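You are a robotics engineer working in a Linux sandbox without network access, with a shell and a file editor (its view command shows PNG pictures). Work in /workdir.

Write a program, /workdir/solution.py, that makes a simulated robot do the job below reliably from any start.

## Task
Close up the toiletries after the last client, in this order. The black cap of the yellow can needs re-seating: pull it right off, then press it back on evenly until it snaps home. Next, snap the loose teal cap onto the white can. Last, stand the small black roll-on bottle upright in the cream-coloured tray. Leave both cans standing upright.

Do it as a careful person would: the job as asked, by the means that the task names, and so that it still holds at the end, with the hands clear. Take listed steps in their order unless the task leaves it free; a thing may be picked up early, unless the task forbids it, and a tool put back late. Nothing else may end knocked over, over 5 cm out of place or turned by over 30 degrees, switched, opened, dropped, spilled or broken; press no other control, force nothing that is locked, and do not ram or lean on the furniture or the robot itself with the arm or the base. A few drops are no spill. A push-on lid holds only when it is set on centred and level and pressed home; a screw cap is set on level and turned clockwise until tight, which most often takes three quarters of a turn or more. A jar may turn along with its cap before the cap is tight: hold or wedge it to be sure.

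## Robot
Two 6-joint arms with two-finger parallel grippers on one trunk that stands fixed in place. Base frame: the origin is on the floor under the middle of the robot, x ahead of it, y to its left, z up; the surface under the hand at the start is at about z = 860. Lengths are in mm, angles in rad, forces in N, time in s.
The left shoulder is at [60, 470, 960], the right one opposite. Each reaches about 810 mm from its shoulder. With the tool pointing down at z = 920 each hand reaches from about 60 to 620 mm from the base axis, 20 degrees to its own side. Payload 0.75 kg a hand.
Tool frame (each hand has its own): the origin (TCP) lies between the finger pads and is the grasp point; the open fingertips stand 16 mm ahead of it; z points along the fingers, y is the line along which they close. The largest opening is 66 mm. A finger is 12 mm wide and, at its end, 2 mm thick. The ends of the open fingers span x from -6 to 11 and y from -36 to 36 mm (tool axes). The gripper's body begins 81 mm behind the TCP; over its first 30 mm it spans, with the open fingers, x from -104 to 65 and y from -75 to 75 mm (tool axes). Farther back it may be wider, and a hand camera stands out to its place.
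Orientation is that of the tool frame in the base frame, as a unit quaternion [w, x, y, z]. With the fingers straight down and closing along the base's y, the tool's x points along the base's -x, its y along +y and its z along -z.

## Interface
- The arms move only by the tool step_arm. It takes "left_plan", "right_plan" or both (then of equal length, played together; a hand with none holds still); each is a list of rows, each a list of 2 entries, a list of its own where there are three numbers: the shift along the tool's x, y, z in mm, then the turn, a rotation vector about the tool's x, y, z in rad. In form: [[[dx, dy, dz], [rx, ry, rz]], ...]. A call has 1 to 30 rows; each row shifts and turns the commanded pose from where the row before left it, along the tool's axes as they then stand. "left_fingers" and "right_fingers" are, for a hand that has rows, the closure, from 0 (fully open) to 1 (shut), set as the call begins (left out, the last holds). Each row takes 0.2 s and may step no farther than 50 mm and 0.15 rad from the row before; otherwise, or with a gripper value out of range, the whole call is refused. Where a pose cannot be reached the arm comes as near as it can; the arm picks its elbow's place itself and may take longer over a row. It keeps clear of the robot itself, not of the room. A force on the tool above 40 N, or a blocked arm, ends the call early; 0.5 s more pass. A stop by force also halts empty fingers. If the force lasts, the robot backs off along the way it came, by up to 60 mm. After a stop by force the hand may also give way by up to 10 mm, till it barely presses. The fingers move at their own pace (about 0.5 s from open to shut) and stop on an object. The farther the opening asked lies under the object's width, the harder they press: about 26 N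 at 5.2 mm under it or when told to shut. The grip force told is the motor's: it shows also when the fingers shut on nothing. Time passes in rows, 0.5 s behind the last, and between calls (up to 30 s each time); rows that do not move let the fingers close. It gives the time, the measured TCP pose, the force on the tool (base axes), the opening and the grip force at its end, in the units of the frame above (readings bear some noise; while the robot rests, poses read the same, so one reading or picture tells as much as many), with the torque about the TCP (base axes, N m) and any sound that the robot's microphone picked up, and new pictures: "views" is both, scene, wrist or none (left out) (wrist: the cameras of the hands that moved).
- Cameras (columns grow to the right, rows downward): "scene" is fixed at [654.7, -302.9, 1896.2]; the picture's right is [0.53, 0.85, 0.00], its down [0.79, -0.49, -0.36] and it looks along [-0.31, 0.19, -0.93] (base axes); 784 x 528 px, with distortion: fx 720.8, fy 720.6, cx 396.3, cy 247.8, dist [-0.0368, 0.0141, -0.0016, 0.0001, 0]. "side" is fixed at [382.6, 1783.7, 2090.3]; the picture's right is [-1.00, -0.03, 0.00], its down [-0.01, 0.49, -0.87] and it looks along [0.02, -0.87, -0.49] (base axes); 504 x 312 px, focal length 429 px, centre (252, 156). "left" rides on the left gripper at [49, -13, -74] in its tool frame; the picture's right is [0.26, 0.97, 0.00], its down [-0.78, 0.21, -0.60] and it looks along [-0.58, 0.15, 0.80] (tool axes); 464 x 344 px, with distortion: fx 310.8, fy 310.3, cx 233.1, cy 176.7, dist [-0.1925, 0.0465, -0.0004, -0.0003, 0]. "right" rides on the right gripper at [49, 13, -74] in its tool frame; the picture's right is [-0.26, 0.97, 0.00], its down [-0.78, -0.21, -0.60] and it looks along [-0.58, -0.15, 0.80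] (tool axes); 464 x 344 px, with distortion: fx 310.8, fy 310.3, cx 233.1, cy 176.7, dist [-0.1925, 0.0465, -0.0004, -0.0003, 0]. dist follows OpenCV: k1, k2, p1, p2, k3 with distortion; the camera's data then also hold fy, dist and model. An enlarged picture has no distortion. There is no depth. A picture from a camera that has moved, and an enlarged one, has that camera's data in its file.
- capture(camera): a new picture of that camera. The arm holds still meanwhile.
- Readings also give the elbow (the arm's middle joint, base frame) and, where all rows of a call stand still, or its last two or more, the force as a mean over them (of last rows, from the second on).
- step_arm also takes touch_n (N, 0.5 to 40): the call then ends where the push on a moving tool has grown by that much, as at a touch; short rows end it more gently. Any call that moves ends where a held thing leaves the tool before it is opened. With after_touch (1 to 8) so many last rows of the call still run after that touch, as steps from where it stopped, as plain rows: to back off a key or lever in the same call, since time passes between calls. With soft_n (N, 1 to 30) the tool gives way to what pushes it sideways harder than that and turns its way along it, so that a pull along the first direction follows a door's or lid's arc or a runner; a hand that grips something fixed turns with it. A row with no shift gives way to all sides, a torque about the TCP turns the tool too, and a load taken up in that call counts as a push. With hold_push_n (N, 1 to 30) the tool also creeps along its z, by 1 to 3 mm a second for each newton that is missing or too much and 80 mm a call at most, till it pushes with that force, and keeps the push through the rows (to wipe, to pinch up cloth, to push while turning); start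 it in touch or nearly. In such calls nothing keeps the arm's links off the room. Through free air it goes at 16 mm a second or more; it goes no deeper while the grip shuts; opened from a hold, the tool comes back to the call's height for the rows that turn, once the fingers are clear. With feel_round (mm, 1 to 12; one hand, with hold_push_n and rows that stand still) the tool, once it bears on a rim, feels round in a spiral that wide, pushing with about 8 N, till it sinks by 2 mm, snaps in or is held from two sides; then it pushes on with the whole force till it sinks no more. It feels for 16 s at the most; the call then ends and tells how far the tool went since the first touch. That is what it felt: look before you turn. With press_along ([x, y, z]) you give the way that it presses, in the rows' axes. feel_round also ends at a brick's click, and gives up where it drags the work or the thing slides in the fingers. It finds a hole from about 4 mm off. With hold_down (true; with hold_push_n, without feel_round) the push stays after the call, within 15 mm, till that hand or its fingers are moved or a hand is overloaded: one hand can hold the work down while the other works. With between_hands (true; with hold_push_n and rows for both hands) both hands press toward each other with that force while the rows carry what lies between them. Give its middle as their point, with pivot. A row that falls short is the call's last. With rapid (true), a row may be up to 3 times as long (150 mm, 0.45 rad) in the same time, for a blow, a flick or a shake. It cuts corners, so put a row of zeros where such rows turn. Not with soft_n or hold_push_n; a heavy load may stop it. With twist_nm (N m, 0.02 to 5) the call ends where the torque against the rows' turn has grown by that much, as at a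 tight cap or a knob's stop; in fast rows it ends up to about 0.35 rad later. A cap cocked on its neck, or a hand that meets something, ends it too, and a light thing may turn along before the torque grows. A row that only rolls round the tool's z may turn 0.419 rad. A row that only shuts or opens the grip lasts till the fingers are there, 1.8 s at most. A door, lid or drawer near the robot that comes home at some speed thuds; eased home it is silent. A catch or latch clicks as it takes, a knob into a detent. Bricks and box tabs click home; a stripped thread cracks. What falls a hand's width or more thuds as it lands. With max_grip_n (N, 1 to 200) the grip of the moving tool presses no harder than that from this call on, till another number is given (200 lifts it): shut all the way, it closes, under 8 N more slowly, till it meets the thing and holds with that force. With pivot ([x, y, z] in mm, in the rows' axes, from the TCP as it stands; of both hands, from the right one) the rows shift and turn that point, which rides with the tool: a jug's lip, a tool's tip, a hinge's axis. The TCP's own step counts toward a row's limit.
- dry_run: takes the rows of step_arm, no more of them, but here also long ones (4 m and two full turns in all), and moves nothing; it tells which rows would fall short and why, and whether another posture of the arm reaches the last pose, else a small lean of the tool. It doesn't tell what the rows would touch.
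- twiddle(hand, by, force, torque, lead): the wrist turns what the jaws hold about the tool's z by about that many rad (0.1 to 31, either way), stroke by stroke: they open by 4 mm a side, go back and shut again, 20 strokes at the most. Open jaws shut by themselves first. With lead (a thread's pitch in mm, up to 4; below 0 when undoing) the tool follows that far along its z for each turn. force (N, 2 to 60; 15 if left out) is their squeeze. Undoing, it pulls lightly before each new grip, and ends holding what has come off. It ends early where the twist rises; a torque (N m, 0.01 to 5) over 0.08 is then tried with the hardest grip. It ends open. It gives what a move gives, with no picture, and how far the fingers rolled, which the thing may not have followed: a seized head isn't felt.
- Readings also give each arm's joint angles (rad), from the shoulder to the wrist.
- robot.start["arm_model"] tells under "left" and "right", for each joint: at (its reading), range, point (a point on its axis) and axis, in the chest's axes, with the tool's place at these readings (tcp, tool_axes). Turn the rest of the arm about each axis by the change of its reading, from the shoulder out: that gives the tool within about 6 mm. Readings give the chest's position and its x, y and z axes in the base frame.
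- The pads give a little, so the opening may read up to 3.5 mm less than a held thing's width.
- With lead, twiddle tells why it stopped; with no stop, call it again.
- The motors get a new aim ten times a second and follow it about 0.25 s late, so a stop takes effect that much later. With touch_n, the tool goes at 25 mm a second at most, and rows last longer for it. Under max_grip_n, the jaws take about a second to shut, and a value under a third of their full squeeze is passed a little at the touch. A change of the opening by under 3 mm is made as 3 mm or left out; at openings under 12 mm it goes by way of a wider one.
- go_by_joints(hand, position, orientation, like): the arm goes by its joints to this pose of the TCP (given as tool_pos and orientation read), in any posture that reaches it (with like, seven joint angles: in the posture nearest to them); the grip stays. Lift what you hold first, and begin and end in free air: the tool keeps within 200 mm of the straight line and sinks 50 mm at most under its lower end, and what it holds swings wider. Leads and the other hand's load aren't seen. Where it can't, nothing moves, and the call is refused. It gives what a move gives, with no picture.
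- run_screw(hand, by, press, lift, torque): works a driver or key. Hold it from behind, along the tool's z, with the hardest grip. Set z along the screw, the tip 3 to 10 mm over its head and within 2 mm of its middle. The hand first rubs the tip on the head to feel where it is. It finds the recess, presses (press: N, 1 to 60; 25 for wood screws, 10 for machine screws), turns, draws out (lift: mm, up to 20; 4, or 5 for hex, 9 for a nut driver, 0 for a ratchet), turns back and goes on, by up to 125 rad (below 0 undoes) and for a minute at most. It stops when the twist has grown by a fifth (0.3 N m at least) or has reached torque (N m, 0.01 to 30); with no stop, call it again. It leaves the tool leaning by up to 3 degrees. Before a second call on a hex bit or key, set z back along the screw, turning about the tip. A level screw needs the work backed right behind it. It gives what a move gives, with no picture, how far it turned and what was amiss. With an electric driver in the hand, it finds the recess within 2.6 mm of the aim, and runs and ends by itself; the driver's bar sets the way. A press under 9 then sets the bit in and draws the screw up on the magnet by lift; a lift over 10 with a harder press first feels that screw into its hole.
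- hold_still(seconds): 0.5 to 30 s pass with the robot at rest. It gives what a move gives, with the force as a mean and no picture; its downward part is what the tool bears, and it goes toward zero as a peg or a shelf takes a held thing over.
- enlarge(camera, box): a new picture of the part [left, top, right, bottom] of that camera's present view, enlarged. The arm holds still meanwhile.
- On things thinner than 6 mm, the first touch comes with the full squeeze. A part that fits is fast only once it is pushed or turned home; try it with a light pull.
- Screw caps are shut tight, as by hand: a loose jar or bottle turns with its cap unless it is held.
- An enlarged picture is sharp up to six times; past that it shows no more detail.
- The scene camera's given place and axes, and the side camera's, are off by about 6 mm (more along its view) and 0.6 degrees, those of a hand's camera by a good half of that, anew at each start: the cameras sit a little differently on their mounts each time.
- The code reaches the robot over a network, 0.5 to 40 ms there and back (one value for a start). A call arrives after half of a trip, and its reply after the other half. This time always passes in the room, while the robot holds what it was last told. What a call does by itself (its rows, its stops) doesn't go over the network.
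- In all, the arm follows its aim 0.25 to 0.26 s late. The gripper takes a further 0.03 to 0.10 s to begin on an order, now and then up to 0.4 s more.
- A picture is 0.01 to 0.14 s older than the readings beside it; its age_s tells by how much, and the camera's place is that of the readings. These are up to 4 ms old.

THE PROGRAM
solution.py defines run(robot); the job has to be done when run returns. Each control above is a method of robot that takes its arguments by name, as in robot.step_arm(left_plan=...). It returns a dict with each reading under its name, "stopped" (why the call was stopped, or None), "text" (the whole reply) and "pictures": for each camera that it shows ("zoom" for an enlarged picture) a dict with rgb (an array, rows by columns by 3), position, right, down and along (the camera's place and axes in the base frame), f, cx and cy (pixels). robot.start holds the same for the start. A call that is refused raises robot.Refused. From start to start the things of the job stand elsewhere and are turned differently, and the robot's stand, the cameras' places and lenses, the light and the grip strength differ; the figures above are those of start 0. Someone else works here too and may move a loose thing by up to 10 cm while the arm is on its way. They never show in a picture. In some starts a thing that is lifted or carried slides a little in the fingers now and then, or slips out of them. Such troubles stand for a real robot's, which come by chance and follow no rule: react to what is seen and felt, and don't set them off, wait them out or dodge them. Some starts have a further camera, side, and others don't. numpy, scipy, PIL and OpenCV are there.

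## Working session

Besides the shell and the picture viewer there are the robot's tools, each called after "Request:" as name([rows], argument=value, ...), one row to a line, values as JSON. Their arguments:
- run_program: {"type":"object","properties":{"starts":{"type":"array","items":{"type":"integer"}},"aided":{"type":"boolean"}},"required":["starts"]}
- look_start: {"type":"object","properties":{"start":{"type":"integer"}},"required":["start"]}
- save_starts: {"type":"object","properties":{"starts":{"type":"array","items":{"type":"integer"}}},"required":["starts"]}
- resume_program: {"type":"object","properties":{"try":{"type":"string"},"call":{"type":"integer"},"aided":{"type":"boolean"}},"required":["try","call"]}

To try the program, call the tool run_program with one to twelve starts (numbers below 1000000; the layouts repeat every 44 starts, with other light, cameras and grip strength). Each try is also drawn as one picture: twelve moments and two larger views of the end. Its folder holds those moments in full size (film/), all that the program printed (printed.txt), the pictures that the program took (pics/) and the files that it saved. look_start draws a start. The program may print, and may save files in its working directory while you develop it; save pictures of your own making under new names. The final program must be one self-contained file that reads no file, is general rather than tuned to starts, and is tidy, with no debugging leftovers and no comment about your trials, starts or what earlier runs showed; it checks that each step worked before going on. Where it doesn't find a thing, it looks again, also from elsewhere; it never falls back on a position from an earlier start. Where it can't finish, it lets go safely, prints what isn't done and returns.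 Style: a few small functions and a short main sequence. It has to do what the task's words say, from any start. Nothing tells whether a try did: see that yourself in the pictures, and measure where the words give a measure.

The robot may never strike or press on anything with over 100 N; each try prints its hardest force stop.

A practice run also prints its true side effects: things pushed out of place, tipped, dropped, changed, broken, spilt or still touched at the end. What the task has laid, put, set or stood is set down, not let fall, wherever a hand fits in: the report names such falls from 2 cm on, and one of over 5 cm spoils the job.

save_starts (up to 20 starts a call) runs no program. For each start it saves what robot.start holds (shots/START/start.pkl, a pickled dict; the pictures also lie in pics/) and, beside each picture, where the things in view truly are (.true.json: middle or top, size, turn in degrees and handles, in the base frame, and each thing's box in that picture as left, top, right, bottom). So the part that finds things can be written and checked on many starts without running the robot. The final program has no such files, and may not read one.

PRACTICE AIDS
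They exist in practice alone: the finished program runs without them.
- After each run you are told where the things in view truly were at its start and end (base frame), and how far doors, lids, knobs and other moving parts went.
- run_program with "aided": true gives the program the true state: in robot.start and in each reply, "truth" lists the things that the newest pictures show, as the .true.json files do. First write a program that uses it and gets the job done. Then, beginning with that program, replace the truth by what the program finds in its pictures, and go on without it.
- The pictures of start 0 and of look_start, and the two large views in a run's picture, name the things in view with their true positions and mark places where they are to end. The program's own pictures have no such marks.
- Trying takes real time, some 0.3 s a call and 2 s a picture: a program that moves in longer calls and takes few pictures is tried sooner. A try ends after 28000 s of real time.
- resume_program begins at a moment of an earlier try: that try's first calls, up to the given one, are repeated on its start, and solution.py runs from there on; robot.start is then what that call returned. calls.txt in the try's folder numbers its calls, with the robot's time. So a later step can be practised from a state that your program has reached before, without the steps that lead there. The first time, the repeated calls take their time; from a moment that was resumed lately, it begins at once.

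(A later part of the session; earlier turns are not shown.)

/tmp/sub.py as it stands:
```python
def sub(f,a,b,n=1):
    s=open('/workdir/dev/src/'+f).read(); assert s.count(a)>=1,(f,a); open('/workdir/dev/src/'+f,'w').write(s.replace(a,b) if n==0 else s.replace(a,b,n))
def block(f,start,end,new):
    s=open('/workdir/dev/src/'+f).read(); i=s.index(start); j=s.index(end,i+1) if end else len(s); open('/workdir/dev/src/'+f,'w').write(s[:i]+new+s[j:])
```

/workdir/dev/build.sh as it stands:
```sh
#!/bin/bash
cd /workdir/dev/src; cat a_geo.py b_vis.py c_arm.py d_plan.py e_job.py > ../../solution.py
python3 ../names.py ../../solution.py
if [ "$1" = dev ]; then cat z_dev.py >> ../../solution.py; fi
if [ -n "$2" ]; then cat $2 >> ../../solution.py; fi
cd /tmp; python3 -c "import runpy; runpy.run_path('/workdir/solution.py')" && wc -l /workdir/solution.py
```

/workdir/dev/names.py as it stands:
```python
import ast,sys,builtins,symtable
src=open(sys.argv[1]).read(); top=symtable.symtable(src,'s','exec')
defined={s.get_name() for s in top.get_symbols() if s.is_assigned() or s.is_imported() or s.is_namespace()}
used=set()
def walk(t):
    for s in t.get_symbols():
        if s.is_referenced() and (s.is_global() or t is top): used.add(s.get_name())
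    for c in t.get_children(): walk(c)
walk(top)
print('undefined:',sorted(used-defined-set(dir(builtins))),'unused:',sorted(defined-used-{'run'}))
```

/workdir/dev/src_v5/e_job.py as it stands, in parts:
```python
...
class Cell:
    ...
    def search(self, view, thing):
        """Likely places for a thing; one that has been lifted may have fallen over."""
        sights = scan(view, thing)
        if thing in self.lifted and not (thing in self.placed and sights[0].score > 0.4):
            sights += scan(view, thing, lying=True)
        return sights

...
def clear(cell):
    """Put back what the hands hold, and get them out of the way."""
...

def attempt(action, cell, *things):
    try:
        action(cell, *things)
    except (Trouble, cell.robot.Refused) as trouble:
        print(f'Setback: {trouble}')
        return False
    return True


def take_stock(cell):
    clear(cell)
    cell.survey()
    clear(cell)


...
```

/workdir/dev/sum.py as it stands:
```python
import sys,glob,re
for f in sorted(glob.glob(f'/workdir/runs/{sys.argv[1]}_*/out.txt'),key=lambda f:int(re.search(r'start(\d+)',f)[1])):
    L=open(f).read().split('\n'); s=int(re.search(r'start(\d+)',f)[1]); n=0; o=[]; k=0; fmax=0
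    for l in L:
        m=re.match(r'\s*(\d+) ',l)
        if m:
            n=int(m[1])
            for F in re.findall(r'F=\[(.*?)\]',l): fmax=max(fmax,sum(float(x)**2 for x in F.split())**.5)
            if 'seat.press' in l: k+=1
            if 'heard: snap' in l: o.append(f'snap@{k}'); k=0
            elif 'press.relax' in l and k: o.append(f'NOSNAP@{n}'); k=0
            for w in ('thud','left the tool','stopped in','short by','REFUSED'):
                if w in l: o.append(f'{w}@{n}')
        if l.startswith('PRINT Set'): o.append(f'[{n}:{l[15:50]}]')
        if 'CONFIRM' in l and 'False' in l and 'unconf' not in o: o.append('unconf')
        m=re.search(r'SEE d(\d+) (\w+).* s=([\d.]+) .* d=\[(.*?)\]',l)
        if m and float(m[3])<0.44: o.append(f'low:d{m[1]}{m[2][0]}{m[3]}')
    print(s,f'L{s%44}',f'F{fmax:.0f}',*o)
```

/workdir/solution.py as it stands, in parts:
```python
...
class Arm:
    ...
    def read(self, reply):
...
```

```bash
cd /workdir; dev/build.sh dev; dev/lg 041_start173 128 175 | grep -v -E "close_in|cross" | cut -c1-200 | head -60
```

```text
undefined: [] unused: []
1354 /workdir/solution.py
128 glide t=187 l [400.7 111.3 1082.8] q5=0.63 F=[10 -12 3] w=66.0 e=[1.3 0.2 -0.2] r=0.1
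129 jump t=188 l [400.7 111.7 1149.2] q5=0.85 F=[2 -0 -8] w=66.0 e=[0 0.4 -0.8]
130 jump t=189 l [60.2 182.6 1148] q5=1.85 F=[1 -2 -8] w=66.0 e=[0.2 -2.4 -2]
 SURVEY tray [314 -175] 0.88 | yellow can* [562 -51] 0.67 | roll-on [394 -358] 0.60 | white can* [430 61] 0.54 |
 PLAN plan_transfer (28.6 (right h42/y19/p70 h42/y59/p70))
 PLAN plan_transfer (28.6 (right h42/y19/p70 h42/y59/p70))
132 jump t=195 r [309.5 -385.1 1050.3] q5=1.19 F=[10 4 6] w=65.8 e=[0.4 1.1 0.3]
133 jump t=196 r [309.9 -386.8 933.1] q5=0.74 F=[-2 2 7] w=65.8 e=[0.8 -0.6 1.1]
 SEE d32 roll-on s=0.56 top=[387.2 -350.5 921] d=[-7.2 7.1 -2] tilt=[1.5 2.4]
135 glide t=198 r [345.2 -366.2 912.8] q5=0.68 F=[-9 -5 -1] w=65.8 e=[1.2 -0.5 0.7] r=0.4
 SEE d33 roll-on s=0.55 top=[388.6 -351.3 922.3] d=[1.3 -0.8 1.2] tilt=[1.5 2.3]
137 glide t=200 r [378.4 -356 902.3] q5=0.65 F=[-11 -2 2] w=65.8 e=[1.8 -0 -1] r=0.5
 SEE d34 roll-on s=0.56 top=[389.8 -352.6 922.5] d=[1.3 -1.3 0.3] tilt=[1.5 2.4]
139 glide t=201 r [390 -352.9 902.1] q5=0.65 F=[-11 -3 -1] w=65.8 e=[0.7 0.5 0.5] r=0.2
140 grasp.fingers t=202 r [390.9 -353.4 902] q5=0.65 F=[-11 -4 -0] w=39.5
141 glide t=203 r [388 -354.1 916.5] q5=0.72 F=[1 -1 -10] w=39.5 e=[-2.9 -0.7 -3.5] r=0.5
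 SEE d35 roll-on s=0.57 top=[388.9 -353.8 936.7] d=[1.8 -0.6 -0.3] tilt=[0.2 2.4]
143 glide t=206 r [387.7 -353.2 973.3] q5=0.93 F=[1 2 2] w=0.0 stopped in row 4 (right hand): the held thing left the tool; the commanded pose is now the measured one
PRINT Setback: the roll-on slipped in the fingers
144 release.relax t=206 r [387.3 -352.4 973.8] q5=0.93 F=[0 -0 -8] w=0.0
145 release.fingers t=208 r [386.9 -351.6 975.1] q5=0.93 F=[2 0 -8] w=65.5
146 glide t=210 r [365.8 -355.7 1048.2] q5=1.17 F=[3 0 -7] w=65.5 e=[-0.9 0.7 6.3] r=1.0
147 jump t=211 r [365.8 -354.9 1148.6] q5=1.50 F=[-10 -4 -10] w=65.5 e=[0 0.8 -1.4]
148 jump t=213 r [60 -184.3 1149.7] q5=1.85 F=[1 -11 -11] w=65.5 e=[-0 0.7 -0.3]
 SURVEY tray [314 -175] 0.88 | yellow can* [562 -51] 0.67 | roll-on [391 -358] 0.58 | white can* [430 61] 0.54 |
 PLAN plan_transfer (28.6 (right h42/y19/p70 h42/y59/p70))
 PLAN plan_transfer (28.6 (right h42/y19/p70 h42/y59/p70))
150 jump t=227 r [306.3 -387.4 1049.9] q5=1.20 F=[10 5 6] w=65.5 e=[0.7 -0.7 -0.1]
151 jump t=228 r [306.6 -386.8 933.3] q5=0.75 F=[-0 0 7] w=65.5 e=[1 -0.1 1.3]
 SEE d36 roll-on s=0.57 top=[384.6 -351.4 921] d=[-6.2 6.5 -2] tilt=[1.4 2.3]
153 glide t=231 r [342.3 -365.8 912.5] q5=0.68 F=[-9 -6 -0] w=65.5 e=[0.8 0.9 0.4] r=0.5
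 SEE d37 roll-on s=0.55 top=[385.6 -352.3 922.4] d=[0.9 -0.9 1.3] tilt=[1.5 2.3]
155 glide t=233 r [373.4 -357.1 901.9] q5=0.65 F=[-10 -3 2] w=65.5 e=[-0.3 -0.1 -1.5] r=0.3
 SEE d38 roll-on s=0.57 top=[386.6 -353.4 922.6] d=[1 -1.1 0.3] tilt=[1.4 2.2]
157 glide t=234 r [386.1 -354.2 901.4] q5=0.65 F=[-11 -4 0] w=65.5 e=[0.1 0.1 -0.3] r=0.1
158 grasp.fingers t=235 r [387.6 -354.2 901.4] q5=0.65 F=[-8 -2 2] w=39.5
159 glide t=236 r [386.9 -355 917.9] q5=0.72 F=[0 3 -11] w=39.5 e=[-0.7 -0.8 -1.5] r=0.7
 SEE d39 roll-on s=0.61 top=[388.3 -354.4 938.8] d=[2.3 -0.3 -0.3] tilt=[0.3 2.4]
161 glide t=238 r [386.2 -355.1 974] q5=0.92 F=[0 1 2] w=0.0 stopped in row 4 (right hand): the held thing left the tool; the commanded pose is now the measured one
PRINT Setback: the roll-on slipped in the fingers
162 release.relax t=239 r [386.4 -355.2 974.1] q5=0.92 F=[3 2 -6] w=0.0
163 release.fingers t=241 r [387 -355.1 974.6] q5=0.92 F=[5 2 -4] w=66.0
164 glide t=242 r [367.3 -359.4 1046.8] q5=1.15 F=[3 -1 -8] w=66.0 e=[1.1 0.8 5.5] r=1.2
165 jump t=244 r [367.7 -359.2 1149] q5=1.49 F=[-9 -4 -10] w=66.0 e=[0.4 0.2 -1]
166 jump t=246 r [60.3 -184.5 1150.2] q5=1.85 F=[0 -11 -12] w=66.0 e=[0.3 0.5 0.2]
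 SURVEY tray [314 -175] 0.87 | yellow can* [562 -51] 0.66 | white can* [430 61] 0.54 | roll-on [372 -343] LIES 130 0.45 |
 PLAN plan_righting (27.0 ([388 -355 860][0 0 1] right h44/y130/p38 h44/y39/p38))
168 jump t=260 r [348.2 -311.3 1149.8] q5=1.82 F=[-10 -7 -9] w=66.0 e=[1.9 1.6 -0.4]
169 jump t=261 r [348.5 -313.4 1001.3] q5=1.33 F=[12 8 2] w=66.0 e=[2.2 -0.5 -1.4]
 SEE d40 roll-on s=0.52 top=[328.5 -303.3 885.8] d=[-7.1 -3.2 -23.3] tilt=[-41.8 36.9]
171 glide t=265 r [330.5 -303.6 951.8] q5=1.15 F=[0 1 7] w=66.0 e=[0.4 1 0.9] r=0.5
 SEE d41 roll-on s=0.51 top=[328.5 -302.5 892.4] d=[-0 0.8 6.6] tilt=[-41.9 36.9]
173 glide t=266 r [341.2 -313.8 931.8] q5=1.07 F=[0 2 7] w=66.0 e=[-1.2 0.9 -1.3] r=0.3
174 glide t=267 r [342.4 -314.4 933] q5=1.08 F=[-9 -8 -2] w=66.0 e=[0 0.3 -0.1] r=0.5
175 glide t=269 r [343.8 -315.2 891] q5=0.94 F=[0 3 6] w=66.0 e=[1.4 -0.5 -1.1] r=0.2
```

```bash
cd /workdir; python3 - <<'EOF'
import cv2,glob,numpy as np
ims=[]
for d in sorted(glob.glob('runs/041_*')):
    f=sorted(glob.glob(d+'/pics/*scene*.png'))[-1]
    im=cv2.imread(f)[60:420,130:720]; cv2.putText(im,d[5:],(5,20),0,0.6,(0,0,255),2); ims.append(im)
cv2.imwrite('/tmp/m.png',np.vstack([np.hstack(ims[i:i+3]) for i in range(0,12,3)]))
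EOF
```

```text
(no output)
```

View /tmp/m.png

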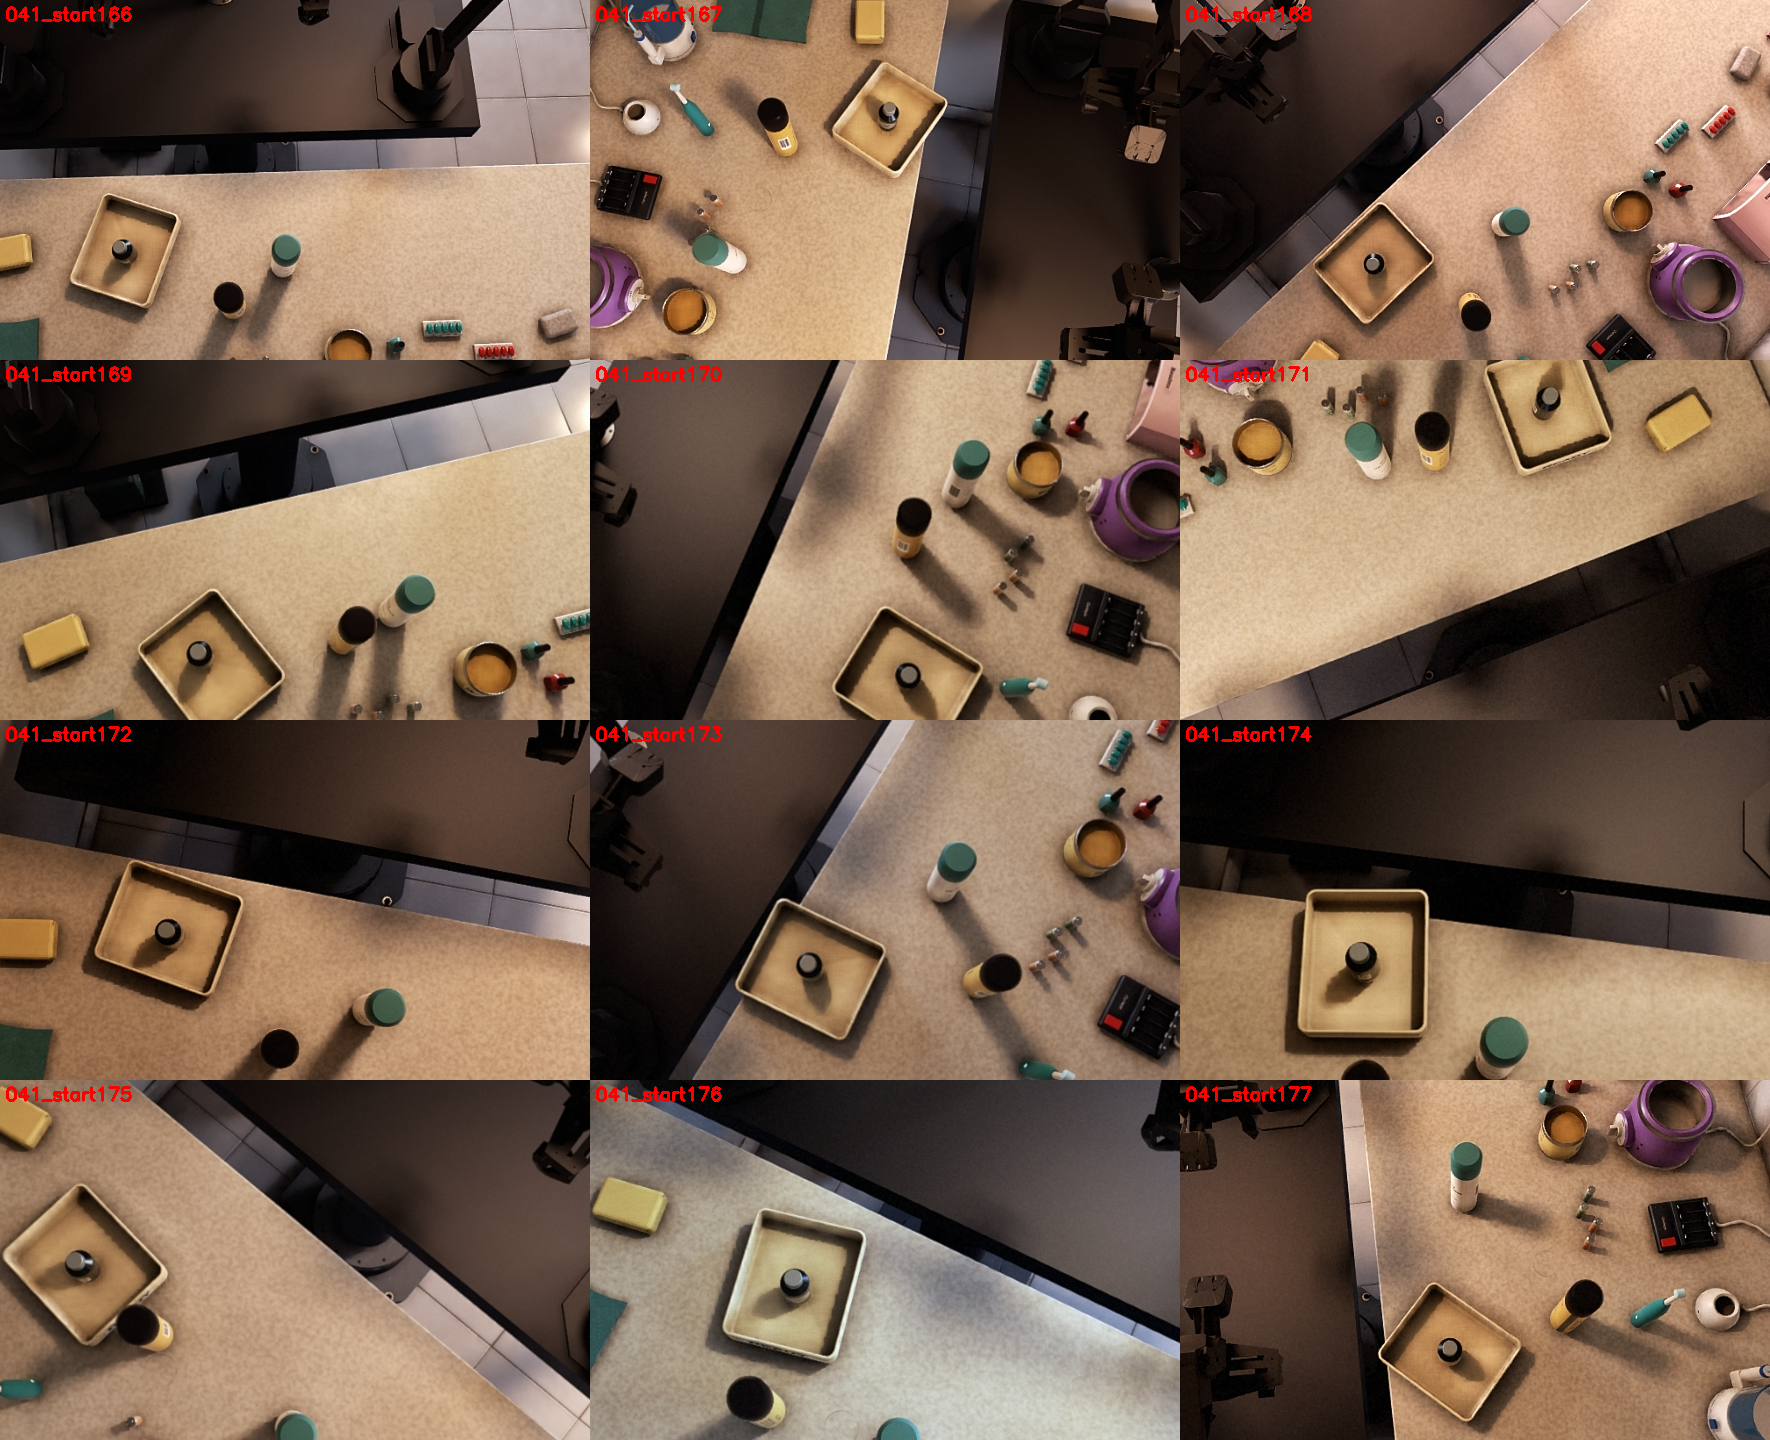

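Request:
run_program(starts=[2019,2025,2031,2037,2043,2049,2055,2061,2067,2073,2079,2085])

```text
start 2019: the program ran to its end; ended at 348 s after 218 calls; force stops 0; side effects: none; picture: runs/042_start2019/film.png
truly, at the start (base frame, mm): mousse can middle [555.0, -26.0, 950.0], turned 78.0 degrees; dry shampoo can middle [578.0, 76.0, 950.0], turned -48.0 degrees; roll on bottle middle [419.0, -357.0, 904.0], turned 4.0 degrees; sorting tray top [560.0, -240.0, 864.0], turned -92.0 degrees; bath sponge middle [450.0, -450.0, 876.0]; mousse cap middle [555.0, -26.0, 1035.0], turned 78.0 degrees; dry shampoo cap middle [440.0, 230.0, 884.0], turned -90.0 degrees; sorting tray middle [560.0, -240.0, 882.0], turned -92.0 degrees; glass cloth middle [702.0, -482.0, 863.0], its own corners [[584.0, -376.0, 863.0], [594.0, -593.0, 863.0], [813.0, -584.0, 863.0], [804.0, -367.0, 863.0]], 100% lying open
truly, at the end (base frame, mm): mousse can middle [556.0, -26.0, 950.0], turned 78.0 degrees; dry shampoo can middle [583.0, 77.0, 950.0], turned -47.0 degrees; roll on bottle middle [563.0, -243.0, 908.0], turned 42.0 degrees; sorting tray top [560.0, -240.0, 864.0], turned -92.0 degrees
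truly, parts that move: battery charger switch turns from 0 (shut) to 20 (open) degrees: 0 at the start, 0 to 0 on the way, 0 at the end; charger contact spring slides from 0 (shut) to 5 (open) mm: -0 at the start, -0 to -0 on the way, -0 at the end; wax warmer dial turns from 0 (shut) to 240 (open) degrees: 0 at the start, 0 to 0 on the way, 0 at the end; water flosser switch turns from 0 (shut) to 20 (open) degrees: -0 at the start, -0 to -0 on the way, -0 at the end
Setback: the yellow can may have been moved
Setback: the white can may have been moved
Setback: the white can may have been moved
All done

start 2025: the program ran to its end; ended at 229 s after 163 calls; force stops 0; side effects: none; picture: runs/042_start2025/film.png
truly, at the start (base frame, mm): mousse can middle [563.0, -109.0, 950.0], turned 6.0 degrees; dry shampoo can middle [412.0, 149.0, 950.0], turned -72.0 degrees; roll on bottle middle [361.0, -334.0, 904.0], turned -107.0 degrees; sorting tray top [346.0, -145.0, 864.0], turned 47.0 degrees; bath sponge middle [400.0, -450.0, 876.0]; dry shampoo cap middle [390.0, 230.0, 884.0], turned -90.0 degrees; mousse cap middle [563.0, -109.0, 1035.0], turned 6.0 degrees; sorting tray middle [346.0, -145.0, 882.0], turned 47.0 degrees; glass cloth middle [652.0, -482.0, 863.0], its own corners [[534.0, -376.0, 863.0], [544.0, -593.0, 863.0], [763.0, -584.0, 863.0], [754.0, -367.0, 863.0]], 100% lying open; rechargeable battery middle [630.0, 88.0, 885.0], turned -90.0 degrees; rechargeable battery middle [630.0, 24.0, 885.0], turned -90.0 degrees
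truly, at the end (base frame, mm): mousse can middle [565.0, -110.0, 950.0], turned 6.0 degrees; dry shampoo can middle [412.0, 150.0, 950.0], turned -72.0 degrees; roll on bottle middle [343.0, -148.0, 908.0], turned -111.0 degrees; sorting tray top [346.0, -145.0, 864.0], turned 47.0 degrees; dry shampoo cap middle [412.0, 150.0, 1035.0], turned -76.0 degrees; sorting tray middle [346.0, -145.0, 882.0], turned 47.0 degrees
truly, parts that move: water flosser switch turns from 0 (shut) to 20 (open) degrees: -0 at the start, -0 to -0 on the way, -0 at the end; battery charger switch turns from 0 (shut) to 20 (open) degrees: 0 at the start, 0 to 0 on the way, 0 at the end; lipstick drawer slides from 0 (shut) to 400 (open) mm: 0 at the start, 0 to 0 on the way, 0 at the end; wax warmer dial turns from 0 (shut) to 240 (open) degrees: 0 at the start, 0 to 0 on the way, 0 at the end; charger contact spring slides from 0 (shut) to 5 (open) mm: -0 at the start, -0 to -0 on the way, -0 at the end; battery drawer slides from 0 (shut) to 400 (open) mm: 0 at the start, 0 to 0 on the way, 0 at the end
All done

start 2031: the program ran to its end; ended at 303 s after 205 calls; force stops 0; side effects: none; picture: runs/042_start2031/film.png
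truly, at the start (base frame, mm): mousse can middle [614.0, -135.0, 950.0], turned 141.0 degrees; dry shampoo can middle [630.0, 22.0, 950.0], turned 36.0 degrees; roll on bottle middle [387.0, -474.0, 904.0], turned -153.0 degrees; sorting tray top [428.0, -260.0, 864.0], turned 163.0 degrees; dry shampoo cap middle [490.0, 180.0, 884.0], turned -90.0 degrees; sorting tray middle [428.0, -260.0, 882.0], turned 163.0 degrees; mousse cap middle [614.0, -135.0, 1035.0], turned 141.0 degrees
truly, at the end (base frame, mm): mousse can middle [612.0, -136.0, 950.0], turned 142.0 degrees; dry shampoo can middle [629.0, 21.0, 950.0], turned 46.0 degrees; roll on bottle middle [434.0, -275.0, 908.0], turned -124.0 degrees; sorting tray top [428.0, -260.0, 864.0], turned 163.0 degrees
truly, parts that move: battery charger switch turns from 0 (shut) to 20 (open) degrees: 0 at the start, 0 to 0 on the way, 0 at the end; water flosser switch turns from 0 (shut) to 20 (open) degrees: -0 at the start, -0 to -0 on the way, -0 at the end; charger contact spring slides from 0 (shut) to 5 (open) mm: -0 at the start, -0 to -0 on the way, -0 at the end; wax warmer dial turns from 0 (shut) to 240 (open) degrees: 0 at the start, 0 to 0 on the way, 0 at the end; lipstick drawer slides from 0 (shut) to 400 (open) mm: 0 at the start, 0 to 0 on the way, 0 at the end
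All done

start 2037: the program ran to its end; ended at 224 s after 158 calls; force stops 0; side effects: none; picture: runs/042_start2037/film.png
truly, at the start (base frame, mm): mousse can middle [519.0, 43.0, 950.0], turned 108.0 degrees; dry shampoo can middle [512.0, 118.0, 950.0], turned 98.0 degrees; roll on bottle middle [316.0, -317.0, 904.0], turned -90.0 degrees; sorting tray top [532.0, -241.0, 864.0], turned 171.0 degrees; bath sponge middle [400.0, -450.0, 876.0]; mousse cap middle [519.0, 43.0, 1035.0], turned 108.0 degrees; dry shampoo cap middle [390.0, 230.0, 884.0], turned -90.0 degrees; sorting tray middle [532.0, -241.0, 882.0], turned 171.0 degrees; glass cloth middle [652.0, -482.0, 863.0], its own corners [[534.0, -376.0, 863.0], [544.0, -593.0, 863.0], [763.0, -584.0, 863.0], [754.0, -367.0, 863.0]], 100% lying open; rechargeable battery middle [630.0, 88.0, 885.0], turned -90.0 degrees; rechargeable battery middle [630.0, 24.0, 885.0], turned -90.0 degrees
truly, at the end (base frame, mm): mousse can middle [521.0, 44.0, 950.0], turned 111.0 degrees; dry shampoo can middle [513.0, 117.0, 950.0], turned 98.0 degrees; roll on bottle middle [533.0, -238.0, 908.0], turned -95.0 degrees; sorting tray top [532.0, -241.0, 864.0], turned 171.0 degrees
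truly, parts that move: battery charger switch turns from 0 (shut) to 20 (open) degrees: 0 at the start, 0 to 0 on the way, 0 at the end; wax warmer dial turns from 0 (shut) to 240 (open) degrees: 0 at the start, 0 to 0 on the way, 0 at the end; charger contact spring slides from 0 (shut) to 5 (open) mm: -0 at the start, -0 to -0 on the way, -0 at the end; water flosser switch turns from 0 (shut) to 20 (open) degrees: -0 at the start, -0 to -0 on the way, -0 at the end
All done

start 2043: the program ran to its end; ended at 147 s after 112 calls; force stops 0; side effects: none; picture: runs/042_start2043/film.png
truly, at the start (base frame, mm): mousse can middle [454.0, -71.0, 950.0], turned -123.0 degrees; dry shampoo can middle [486.0, 84.0, 950.0], turned -149.0 degrees; roll on bottle middle [313.0, -418.0, 904.0], turned 89.0 degrees; sorting tray top [388.0, -241.0, 864.0], turned -96.0 degrees; bath sponge middle [400.0, -450.0, 876.0]; mousse cap middle [454.0, -71.0, 1035.0], turned -123.0 degrees; sorting tray middle [388.0, -241.0, 882.0], turned -96.0 degrees; dry shampoo cap middle [390.0, 230.0, 884.0], turned -90.0 degrees; glass cloth middle [652.0, -482.0, 863.0], its own corners [[534.0, -376.0, 863.0], [544.0, -593.0, 863.0], [763.0, -584.0, 863.0], [754.0, -367.0, 863.0]], 100% lying open; rechargeable battery middle [630.0, 88.0, 885.0], turned -90.0 degrees; rechargeable battery middle [630.0, 24.0, 885.0], turned -90.0 degrees
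truly, at the end (base frame, mm): mousse can middle [454.0, -72.0, 950.0], turned -123.0 degrees; dry shampoo can middle [485.0, 84.0, 950.0], turned -148.0 degrees; roll on bottle middle [390.0, -239.0, 908.0], turned 132.0 degrees; sorting tray top [388.0, -241.0, 864.0], turned -96.0 degrees; mousse cap middle [454.0, -72.0, 1035.0], turned -122.0 degrees; sorting tray middle [388.0, -241.0, 882.0], turned -96.0 degrees; dry shampoo cap middle [485.0, 84.0, 1035.0], turned -72.0 degrees
truly, parts that move: battery charger switch turns from 0 (shut) to 20 (open) degrees: 0 at the start, 0 to 0 on the way, 0 at the end; wax warmer dial turns from 0 (shut) to 240 (open) degrees: 0 at the start, 0 to 0 on the way, 0 at the end; charger contact spring slides from 0 (shut) to 5 (open) mm: -0 at the start, -0 to -0 on the way, -0 at the end; lipstick drawer slides from 0 (shut) to 400 (open) mm: 0 at the start, 0 to 0 on the way, 0 at the end; water flosser switch turns from 0 (shut) to 20 (open) degrees: -0 at the start, -0 to -0 on the way, -0 at the end
All done

start 2049: the program ran to its end; ended at 168 s after 125 calls; force stops 0; side effects: none; picture: runs/042_start2049/film.png
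truly, at the start (base frame, mm): mousse can middle [466.0, -132.0, 950.0], turned -49.0 degrees; dry shampoo can middle [492.0, -7.0, 950.0], turned 104.0 degrees; roll on bottle middle [425.0, -398.0, 904.0], turned -121.0 degrees; sorting tray top [460.0, -270.0, 864.0], turned -90.0 degrees; mousse cap middle [466.0, -132.0, 1035.0], turned -49.0 degrees; sorting tray middle [460.0, -270.0, 882.0], turned -90.0 degrees; dry shampoo cap middle [440.0, 180.0, 884.0], turned -90.0 degrees; bath sponge middle [450.0, -500.0, 876.0]
truly, at the end (base frame, mm): mousse can middle [467.0, -134.0, 950.0], turned -50.0 degrees; dry shampoo can middle [490.0, -7.0, 950.0], turned 103.0 degrees; roll on bottle middle [464.0, -269.0, 908.0], turned -175.0 degrees; sorting tray top [460.0, -270.0, 864.0], turned -90.0 degrees; mousse cap middle [467.0, -134.0, 1035.0], turned -48.0 degrees
truly, parts that move: battery charger switch turns from 0 (shut) to 20 (open) degrees: 0 at the start, 0 to 0 on the way, 0 at the end; charger contact spring slides from 0 (shut) to 5 (open) mm: -0 at the start, -0 to -0 on the way, -0 at the end; wax warmer dial turns from 0 (shut) to 240 (open) degrees: 0 at the start, 0 to 0 on the way, 0 at the end; water flosser switch turns from 0 (shut) to 20 (open) degrees: -0 at the start, -0 to -0 on the way, -0 at the end
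All done

start 2055: the program ran to its end; ended at 155 s after 116 calls; force stops 0; side effects: none; picture: runs/042_start2055/film.png
truly, at the start (base frame, mm): mousse can middle [535.0, 19.0, 950.0], turned 79.0 degrees; dry shampoo can middle [537.0, 158.0, 950.0], turned 112.0 degrees; roll on bottle middle [477.0, -374.0, 904.0], turned 37.0 degrees; sorting tray top [450.0, -204.0, 864.0], turned -54.0 degrees; mousse cap middle [535.0, 19.0, 1035.0], turned 79.0 degrees; dry shampoo cap middle [440.0, 180.0, 884.0], turned -90.0 degrees; sorting tray middle [450.0, -204.0, 882.0], turned -54.0 degrees
truly, at the end (base frame, mm): mousse can middle [535.0, 19.0, 950.0], turned 79.0 degrees; dry shampoo can middle [537.0, 156.0, 950.0], turned 111.0 degrees; roll on bottle middle [457.0, -199.0, 908.0], turned -12.0 degrees; sorting tray top [450.0, -204.0, 864.0], turned -54.0 degrees
truly, parts that move: battery charger switch turns from 0 (shut) to 20 (open) degrees: 0 at the start, 0 to 0 on the way, 0 at the end; wax warmer dial turns from 0 (shut) to 240 (open) degrees: 0 at the start, 0 to 0 on the way, 0 at the end; water flosser switch turns from 0 (shut) to 20 (open) degrees: -0 at the start, -0 to -0 on the way, -0 at the end
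All done

start 2061: the program ran to its end; ended at 229 s after 157 calls; force stops 0; side effects: none; picture: runs/042_start2061/film.png
truly, at the start (base frame, mm): mousse can middle [614.0, -18.0, 950.0], turned 134.0 degrees; dry shampoo can middle [588.0, 85.0, 950.0], turned -15.0 degrees; roll on bottle middle [415.0, -466.0, 904.0], turned -4.0 degrees; sorting tray top [600.0, -244.0, 864.0], turned 116.0 degrees; dry shampoo cap middle [490.0, 180.0, 884.0], turned -90.0 degrees; mousse cap middle [614.0, -18.0, 1035.0], turned 134.0 degrees; sorting tray middle [600.0, -244.0, 882.0], turned 116.0 degrees
truly, at the end (base frame, mm): mousse can middle [616.0, -16.0, 950.0], turned 136.0 degrees; dry shampoo can middle [586.0, 85.0, 950.0], turned -14.0 degrees; roll on bottle middle [607.0, -246.0, 908.0], turned 28.0 degrees; sorting tray top [600.0, -244.0, 864.0], turned 116.0 degrees
truly, parts that move: battery charger switch turns from 0 (shut) to 20 (open) degrees: 0 at the start, 0 to 0 on the way, 0 at the end; wax warmer dial turns from 0 (shut) to 240 (open) degrees: 0 at the start, 0 to 0 on the way, 0 at the end; charger contact spring slides from 0 (shut) to 5 (open) mm: -0 at the start, -0 to -0 on the way, -0 at the end; lipstick drawer slides from 0 (shut) to 400 (open) mm: 0 at the start, 0 to 0 on the way, 0 at the end; water flosser switch turns from 0 (shut) to 20 (open) degrees: -0 at the start, -0 to -0 on the way, -0 at the end
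All done

start 2067: the program ran to its end; ended at 157 s after 124 calls; force stops 0; side effects: none; picture: runs/042_start2067/film.png
truly, at the start (base frame, mm): mousse can middle [562.0, -91.0, 950.0], turned 88.0 degrees; dry shampoo can middle [533.0, 161.0, 950.0], turned 176.0 degrees; roll on bottle middle [336.0, -425.0, 904.0], turned -50.0 degrees; sorting tray top [552.0, -244.0, 864.0], turned 175.0 degrees; mousse cap middle [562.0, -91.0, 1035.0], turned 88.0 degrees; dry shampoo cap middle [440.0, 180.0, 884.0], turned -90.0 degrees; sorting tray middle [552.0, -244.0, 882.0], turned 175.0 degrees
truly, at the end (base frame, mm): mousse can middle [561.0, -91.0, 950.0], turned 89.0 degrees; dry shampoo can middle [532.0, 160.0, 950.0], turned 176.0 degrees; roll on bottle middle [558.0, -244.0, 908.0], turned -3.0 degrees; sorting tray top [552.0, -244.0, 864.0], turned 175.0 degrees
truly, parts that move: battery charger switch turns from 0 (shut) to 20 (open) degrees: 0 at the start, 0 to 0 on the way, 0 at the end; wax warmer dial turns from 0 (shut) to 240 (open) degrees: 0 at the start, 0 to 0 on the way, 0 at the end; charger contact spring slides from 0 (shut) to 5 (open) mm: -0 at the start, -0 to -0 on the way, -0 at the end; lipstick drawer slides from 0 (shut) to 400 (open) mm: 0 at the start, 0 to 0 on the way, 0 at the end; water flosser switch turns from 0 (shut) to 20 (open) degrees: -0 at the start, -0 to -0 on the way, -0 at the end
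All done

start 2073: the program ran to its end; ended at 271 s after 190 calls; force stops 0; side effects: none; picture: runs/042_start2073/film.png
truly, at the start (base frame, mm): mousse can middle [592.0, -96.0, 950.0], turned -179.0 degrees; dry shampoo can middle [592.0, 98.0, 950.0], turned 9.0 degrees; roll on bottle middle [386.0, -344.0, 904.0], turned -73.0 degrees; sorting tray top [554.0, -265.0, 864.0], turned -41.0 degrees; dry shampoo cap middle [440.0, 180.0, 884.0], turned -90.0 degrees; mousse cap middle [592.0, -96.0, 1035.0], turned -179.0 degrees; sorting tray middle [554.0, -265.0, 882.0], turned -41.0 degrees; bath sponge middle [450.0, -500.0, 876.0]
truly, at the end (base frame, mm): mousse can middle [589.0, -96.0, 950.0], turned -179.0 degrees; dry shampoo can middle [591.0, 97.0, 950.0], turned 10.0 degrees; roll on bottle middle [561.0, -264.0, 908.0], turned -80.0 degrees; sorting tray top [554.0, -265.0, 864.0], turned -41.0 degrees
truly, parts that move: battery charger switch turns from 0 (shut) to 20 (open) degrees: 0 at the start, 0 to 0 on the way, 0 at the end; water flosser switch turns from 0 (shut) to 20 (open) degrees: -0 at the start, -0 to -0 on the way, -0 at the end; charger contact spring slides from 0 (shut) to 5 (open) mm: -0 at the start, -0 to -0 on the way, -0 at the end; wax warmer dial turns from 0 (shut) to 240 (open) degrees: 0 at the start, 0 to 0 on the way, 0 at the end
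Setback: the yellow can may have been moved
Setback: the yellow can may have been moved
All done

start 2079: the program ran to its end; ended at 150 s after 119 calls; force stops 0; side effects: none; picture: runs/042_start2079/film.png
truly, at the start (base frame, mm): mousse can middle [500.0, -81.0, 950.0], turned -142.0 degrees; dry shampoo can middle [534.0, 94.0, 950.0], turned 127.0 degrees; roll on bottle middle [320.0, -416.0, 904.0], turned -122.0 degrees; sorting tray top [388.0, -246.0, 864.0], turned 3.0 degrees; bath sponge middle [400.0, -450.0, 876.0]; mousse cap middle [500.0, -81.0, 1035.0], turned -142.0 degrees; sorting tray middle [388.0, -246.0, 882.0], turned 3.0 degrees; dry shampoo cap middle [390.0, 230.0, 884.0], turned -90.0 degrees; glass cloth middle [652.0, -482.0, 863.0], its own corners [[534.0, -376.0, 863.0], [544.0, -593.0, 863.0], [763.0, -584.0, 863.0], [754.0, -367.0, 863.0]], 100% lying open; rechargeable battery middle [630.0, 88.0, 885.0], turned -90.0 degrees; rechargeable battery middle [630.0, 24.0, 885.0], turned -90.0 degrees
truly, at the end (base frame, mm): mousse can middle [501.0, -82.0, 950.0], turned -142.0 degrees; dry shampoo can middle [536.0, 96.0, 950.0], turned 126.0 degrees; roll on bottle middle [396.0, -241.0, 908.0], turned -139.0 degrees; sorting tray top [388.0, -246.0, 864.0], turned 3.0 degrees; sorting tray middle [388.0, -246.0, 882.0], turned 3.0 degrees
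truly, parts that move: battery charger switch turns from 0 (shut) to 20 (open) degrees: 0 at the start, 0 to 0 on the way, 0 at the end; wax warmer dial turns from 0 (shut) to 240 (open) degrees: 0 at the start, 0 to 0 on the way, 0 at the end; water flosser switch turns from 0 (shut) to 20 (open) degrees: -0 at the start, -0 to -0 on the way, -0 at the end; charger contact spring slides from 0 (shut) to 5 (open) mm: -0 at the start, -0 to -0 on the way, -0 at the end
All done

start 2085: the program ran to its end; ended at 220 s after 162 calls; force stops 0; side effects: none; picture: runs/042_start2085/film.png
truly, at the start (base frame, mm): mousse can middle [603.0, -72.0, 950.0], turned -147.0 degrees; dry shampoo can middle [596.0, 151.0, 950.0], turned -53.0 degrees; roll on bottle middle [522.0, -406.0, 904.0], turned 179.0 degrees; sorting tray top [647.0, -244.0, 864.0], turned -84.0 degrees; dry shampoo cap middle [490.0, 180.0, 884.0], turned -90.0 degrees; mousse cap middle [603.0, -72.0, 1035.0], turned -147.0 degrees
truly, at the end (base frame, mm): mousse can middle [607.0, -71.0, 950.0], turned -146.0 degrees; dry shampoo can middle [596.0, 149.0, 950.0], turned -52.0 degrees; roll on bottle middle [651.0, -243.0, 908.0], turned -157.0 degrees; sorting tray top [647.0, -244.0, 864.0], turned -84.0 degrees
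truly, parts that move: battery charger switch turns from 0 (shut) to 20 (open) degrees: 0 at the start, 0 to 0 on the way, 0 at the end; lipstick drawer slides from 0 (shut) to 400 (open) mm: 0 at the start, 0 to 0 on the way, 0 at the end; wax warmer dial turns from 0 (shut) to 240 (open) degrees: 0 at the start, 0 to 0 on the way, 0 at the end; charger contact spring slides from 0 (shut) to 5 (open) mm: -0 at the start, -0 to -0 on the way, -0 at the end; water flosser switch turns from 0 (shut) to 20 (open) degrees: -0 at the start, -0 to -0 on the way, -0 at the end
All done
```

```bash
cd /workdir; python3 dev/sum.py 042; grep -E "SURVEY|PRINT|PLAN" runs/042_start2019/out.txt | sed 's/  */ /g' | cut -c1-170; grep -B1 "may have been" runs/042_start2019/out.txt runs/042_start2073/out.txt -h | grep SEE | sed 's/  */ /g'
```

```text
2019 L39 F31 [26:the yellow can may have been moved] snap@3 [100:the white can may have been moved] snap@3 [170:the white can may have been moved]
2025 L1 F30 snap@3 snap@4
2031 L7 F31 snap@5 snap@3
2037 L13 F27 snap@3 snap@3
2043 L19 F27 snap@2 low:d23w0.42 snap@3
2049 L25 F26 snap@4 snap@2
2055 L31 F27 snap@2 snap@4
2061 L37 F28 snap@2 snap@4
2067 L43 F31 snap@4 snap@4
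2073 L5 F32 [10:the yellow can may have been moved] snap@1 [93:the yellow can may have been moved] snap@3
2079 L11 F31 snap@4 snap@2
2085 L17 F32 snap@2 snap@4
 SURVEY tray [ 570. -256.] 0.69 | yellow can* [566. -38.] 0.68 | white can [592. 64.] 0.52 | roll-on [ 428. -370.] 0.46 | teal cap [455. 219.] 0.74 |
 PLAN plan_slide (28.3 (right h120/y40/p12 h120/y44/p12))
 SURVEY yellow can* [508. -36.] 0.70 | tray [ 570. -256.] 0.69 | white can [592. 64.] 0.51 | roll-on [ 428. -370.] 0.46 | teal cap [455. 219.] 0.73 |
 PLAN plan_pull (29.9 (left h100/y-48/p12 h176/y44/p42))
PRINT Setback: the yellow can may have been moved
 SURVEY yellow can* [508. -36.] 0.70 | tray [ 570. -256.] 0.69 | white can [592. 64.] 0.52 | roll-on [ 428. -370.] 0.47 | teal cap [455. 219.] 0.74 |
 PLAN plan_pull (29.9 (left h100/y-48/p12 h176/y44/p42))
 SURVEY tray [ 570. -256.] 0.69 | yellow can* [507. -34.] 0.68 | white can [592. 64.] 0.51 | roll-on [ 428. -370.] 0.46 | teal cap [453. 220.] 0.73 |
 PLAN plan_slide (28.3 (right h120/y44/p12 h120/y40/p12))
 SURVEY tray [ 570. -256.] 0.69 | yellow can* [568. -39.] 0.68 | white can [592. 64.] 0.51 | roll-on [ 428. -370.] 0.46 | teal cap [455. 219.] 0.74 |
 PLAN plan_slide (28.3 (left h120/y-37/p12 h120/y-37/p12))
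PRINT Setback: the white can may have been moved
 SURVEY yellow can* [568. -39.] 0.69 | tray [ 570. -256.] 0.68 | white can [592. 64.] 0.51 | roll-on [ 428. -370.] 0.46 | teal cap [455. 219.] 0.74 |
 PLAN plan_slide (28.3 (left h120/y-37/p12 h120/y-37/p12))
 SURVEY tray [ 570. -258.] 0.69 | yellow can* [568. -39.] 0.67 | white can [564. 93.] 0.51 | roll-on [ 428. -370.] 0.48 | teal cap [455. 219.] 0.75 |
 PLAN plan_transfer (27.2 (left h25/y-52/p42 h25/y-37/p42))
 SURVEY tray [ 570. -256.] 0.69 | white can* [560. 93.] 0.68 | yellow can* [568. -39.] 0.67 | roll-on [ 428. -370.] 0.47 |
 PLAN plan_slide (30.0 (left h100/y-37/p12 h100/y-37/p12))
PRINT Setback: the white can may have been moved
 SURVEY tray [ 571. -255.] 0.68 | white can* [560. 93.] 0.67 | yellow can* [568. -39.] 0.67 | roll-on [ 428. -370.] 0.47 |
 PLAN plan_slide (30.0 (left h100/y-37/p12 h100/y-37/p12))
 SURVEY white can* [597. 66.] 0.70 | tray [ 570. -256.] 0.69 | yellow can* [568. -39.] 0.69 | roll-on [ 428. -370.] 0.47 |
 PLAN plan_transfer (26.9 (right h42/y15/p70 h42/y53/p70))
 PLAN plan_transfer (26.9 (right h42/y15/p70 h42/y53/p70))
 SURVEY white can* [597. 66.] 0.70 | yellow can* [568. -39.] 0.68 | tray [ 571. -258.] 0.61 | roll-on [ 576. -260.] 0.47 |
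PRINT All done
 SEE d03 yellow can s=0.67 top=[ 520.3 0.6 1032.3] d=[12.1 36.6 -2. ] tilt=[2.2 0.6]
 SEE d19 white can s=0.53 top=[ 592.9 104. 1011.7] d=[ 0.9 39.8 -3.3] tilt=[2.3 1.8]
 SEE d37 white can s=0.60 top=[ 564.3 135.5 1030.7] d=[ 4. 42.2 -3.6] tilt=[1.6 1.4]
 SEE d00 yellow can s=0.68 top=[ 575. -72.4 1036.8] d=[-27.7 30.9 2.5] tilt=[-3.9 2.4]
 SEE d15 yellow can s=0.68 top=[ 484.5 -42.9 1037. ] d=[-29.9 31.1 2.7] tilt=[-4.4 1.5]
```

```bash
cd /workdir; python3 - <<'EOF'
exec(open('/workdir/dev/sub.py').read())
sub('e_job.py',"not (thing in self.placed and sights[0].score > 0.4)","not (thing in self.placed and any(sight.score > 0.4 for sight in sights))")
sub('e_job.py','''def attempt(action, cell, *things):
    try:
        action(cell, *things)
    except (Trouble, cell.robot.Refused) as trouble:
''','''def attempt(action, cell, *things):
    """Tells whether an action ran through. Whatever stops it, the program goes on to clear the hands."""
    try:
        action(cell, *things)
    except Exception as trouble:
''')
sub('e_job.py','''def take_stock(cell):
    clear(cell)''','''def take_stock(cell):
    """Empty the hands, see how things stand, and leave the arms parked."""
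    clear(cell)''')
EOF
dev/build.sh; rm -rf dev/src_v5; cp -r dev/src dev/src_v5; cp solution.py dev/solution_clean_v5.py
grep -n -i -E "open\(|pickle|imwrite|truth|start [0-9]|trial|debug|TODO|sleep|print\(" solution.py; awk 'length>130' solution.py | wc -l; python3 -m pyflakes solution.py 2>&1 | head; tail -45 solution.py
```

```text
undefined: [] unused: []
1269 /workdir/solution.py
440:            trials = offset + span * np.mgrid[-1:1.01:0.1, -1:1.01:0.1, -1:1.01:0.2].reshape(3, -1).T
441:            uv = view.project(points + (trials @ self.pose[1].T)[:, None])
443:            offset = trials[np.abs(np.tanh(contrast[..., 0]).mean(1)).argmax()]
1248:        print(f'Setback: {trouble}')
1269:    print('Not done: ' + ', '.join(step.name for step in undone) if undone else 'All done')
3
python3.13: No module named pyflakes

# Each step: its name, whether the task lists it, whether it is done, the work toward it, and what both apply to.
Step = namedtuple('Step', 'name listed done work things')
STEPS = (Step('standing up what fell over', False, all_stand, stand_up, ()),
         Step('re-seating the black cap', True, is_closed, close_can, YELLOW_SET),
         Step('putting the yellow can back', False, is_back, put_back, (YELLOW_CAN,)),
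         Step('capping the white can', True, is_closed, close_can, WHITE_SET),
         Step('putting the white can back', False, is_back, put_back, (WHITE_CAN,)),
         Step('standing the roll-on in the tray', True, is_stowed, stow, ()))
MOST_TRIES = 7


def next_step(undone, tries):
    """The first step that is still worth trying; a listed step waits until those listed before it are done."""
    waiting = [step for step in undone if step.listed][1:]
    return next((step for step in undone if step not in waiting and tries[step] < MOST_TRIES), None)


def attempt(action, cell, *things):
    """Tells whether an action ran through. Whatever stops it, the program goes on to clear the hands."""
    try:
        action(cell, *things)
    except Exception as trouble:
        print(f'Setback: {trouble}')
        return False
    return True


def take_stock(cell):
    """Empty the hands, see how things stand, and leave the arms parked."""
    clear(cell)
    cell.survey()
    clear(cell)


def run(robot):
    cell, tries, undone = Cell(robot), Counter(), STEPS
    while any(attempt(take_stock, cell) for _ in range(4)):
        undone = [step for step in STEPS if not step.done(cell, *step.things)]
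        step = next_step(undone, tries)
        if step is None:
            break
        tries[step] += 1
        attempt(step.work, cell, *step.things)
    print('Not done: ' + ', '.join(step.name for step in undone) if undone else 'All done')
```

```bash
cd /workdir; sed -i 's/\btrials\b/shifts/g' dev/src/c_arm.py; dev/build.sh; awk 'length>124 {print FILENAME":"FNR": "$0}' dev/src/[a-e]_*.py
```

```text
undefined: [] unused: []
1269 /workdir/solution.py
dev/src/b_vis.py:208:         z, axes = z + thing.rings[0][0], [unit(heading(yaw * DEG) + rise * UP) for yaw in range(0, 360, 10) for rise in (0, 0.5)]
dev/src/b_vis.py:210:     rough = [slide(view, Sight(0, thing, foot, axis), 70, LEVEL) for foot in cells if view.shows(view.project(foot)) for axis in axes]
dev/src/d_plan.py:9: CAN_STYLES = [(abs(pitch - 12) / 6 + (height - 100) / 12, height, pitch * DEG) for height in (100, 120) for pitch in (0, 6, 12, 18)]
dev/src/d_plan.py:136:     return choose([(cost, Grip(height, bearing(hand, sight.foot) + swing, pitch)) for cost, swing in swings(pitch)], margins)
dev/src/d_plan.py:178:     lying = [sight._replace(foot=foot + sight.thing.rings[0][0] * UP, axis=heading(yaw)) for foot in feet for yaw in (-1.6, 1.6)]
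dev/src/d_plan.py:241:             worth, aside = plan_spot(layout, other, lambda cleared: plan_spot(cleared, can, plan, [ideal]), free_spots(layout, other))
dev/src/e_job.py:406:     goals = [Sight(1, ROLL_ON, tray.foot + 4 * UP - nearer * heading(bearing('right', tray.foot)), UP) for nearer in (0, 25)]
```

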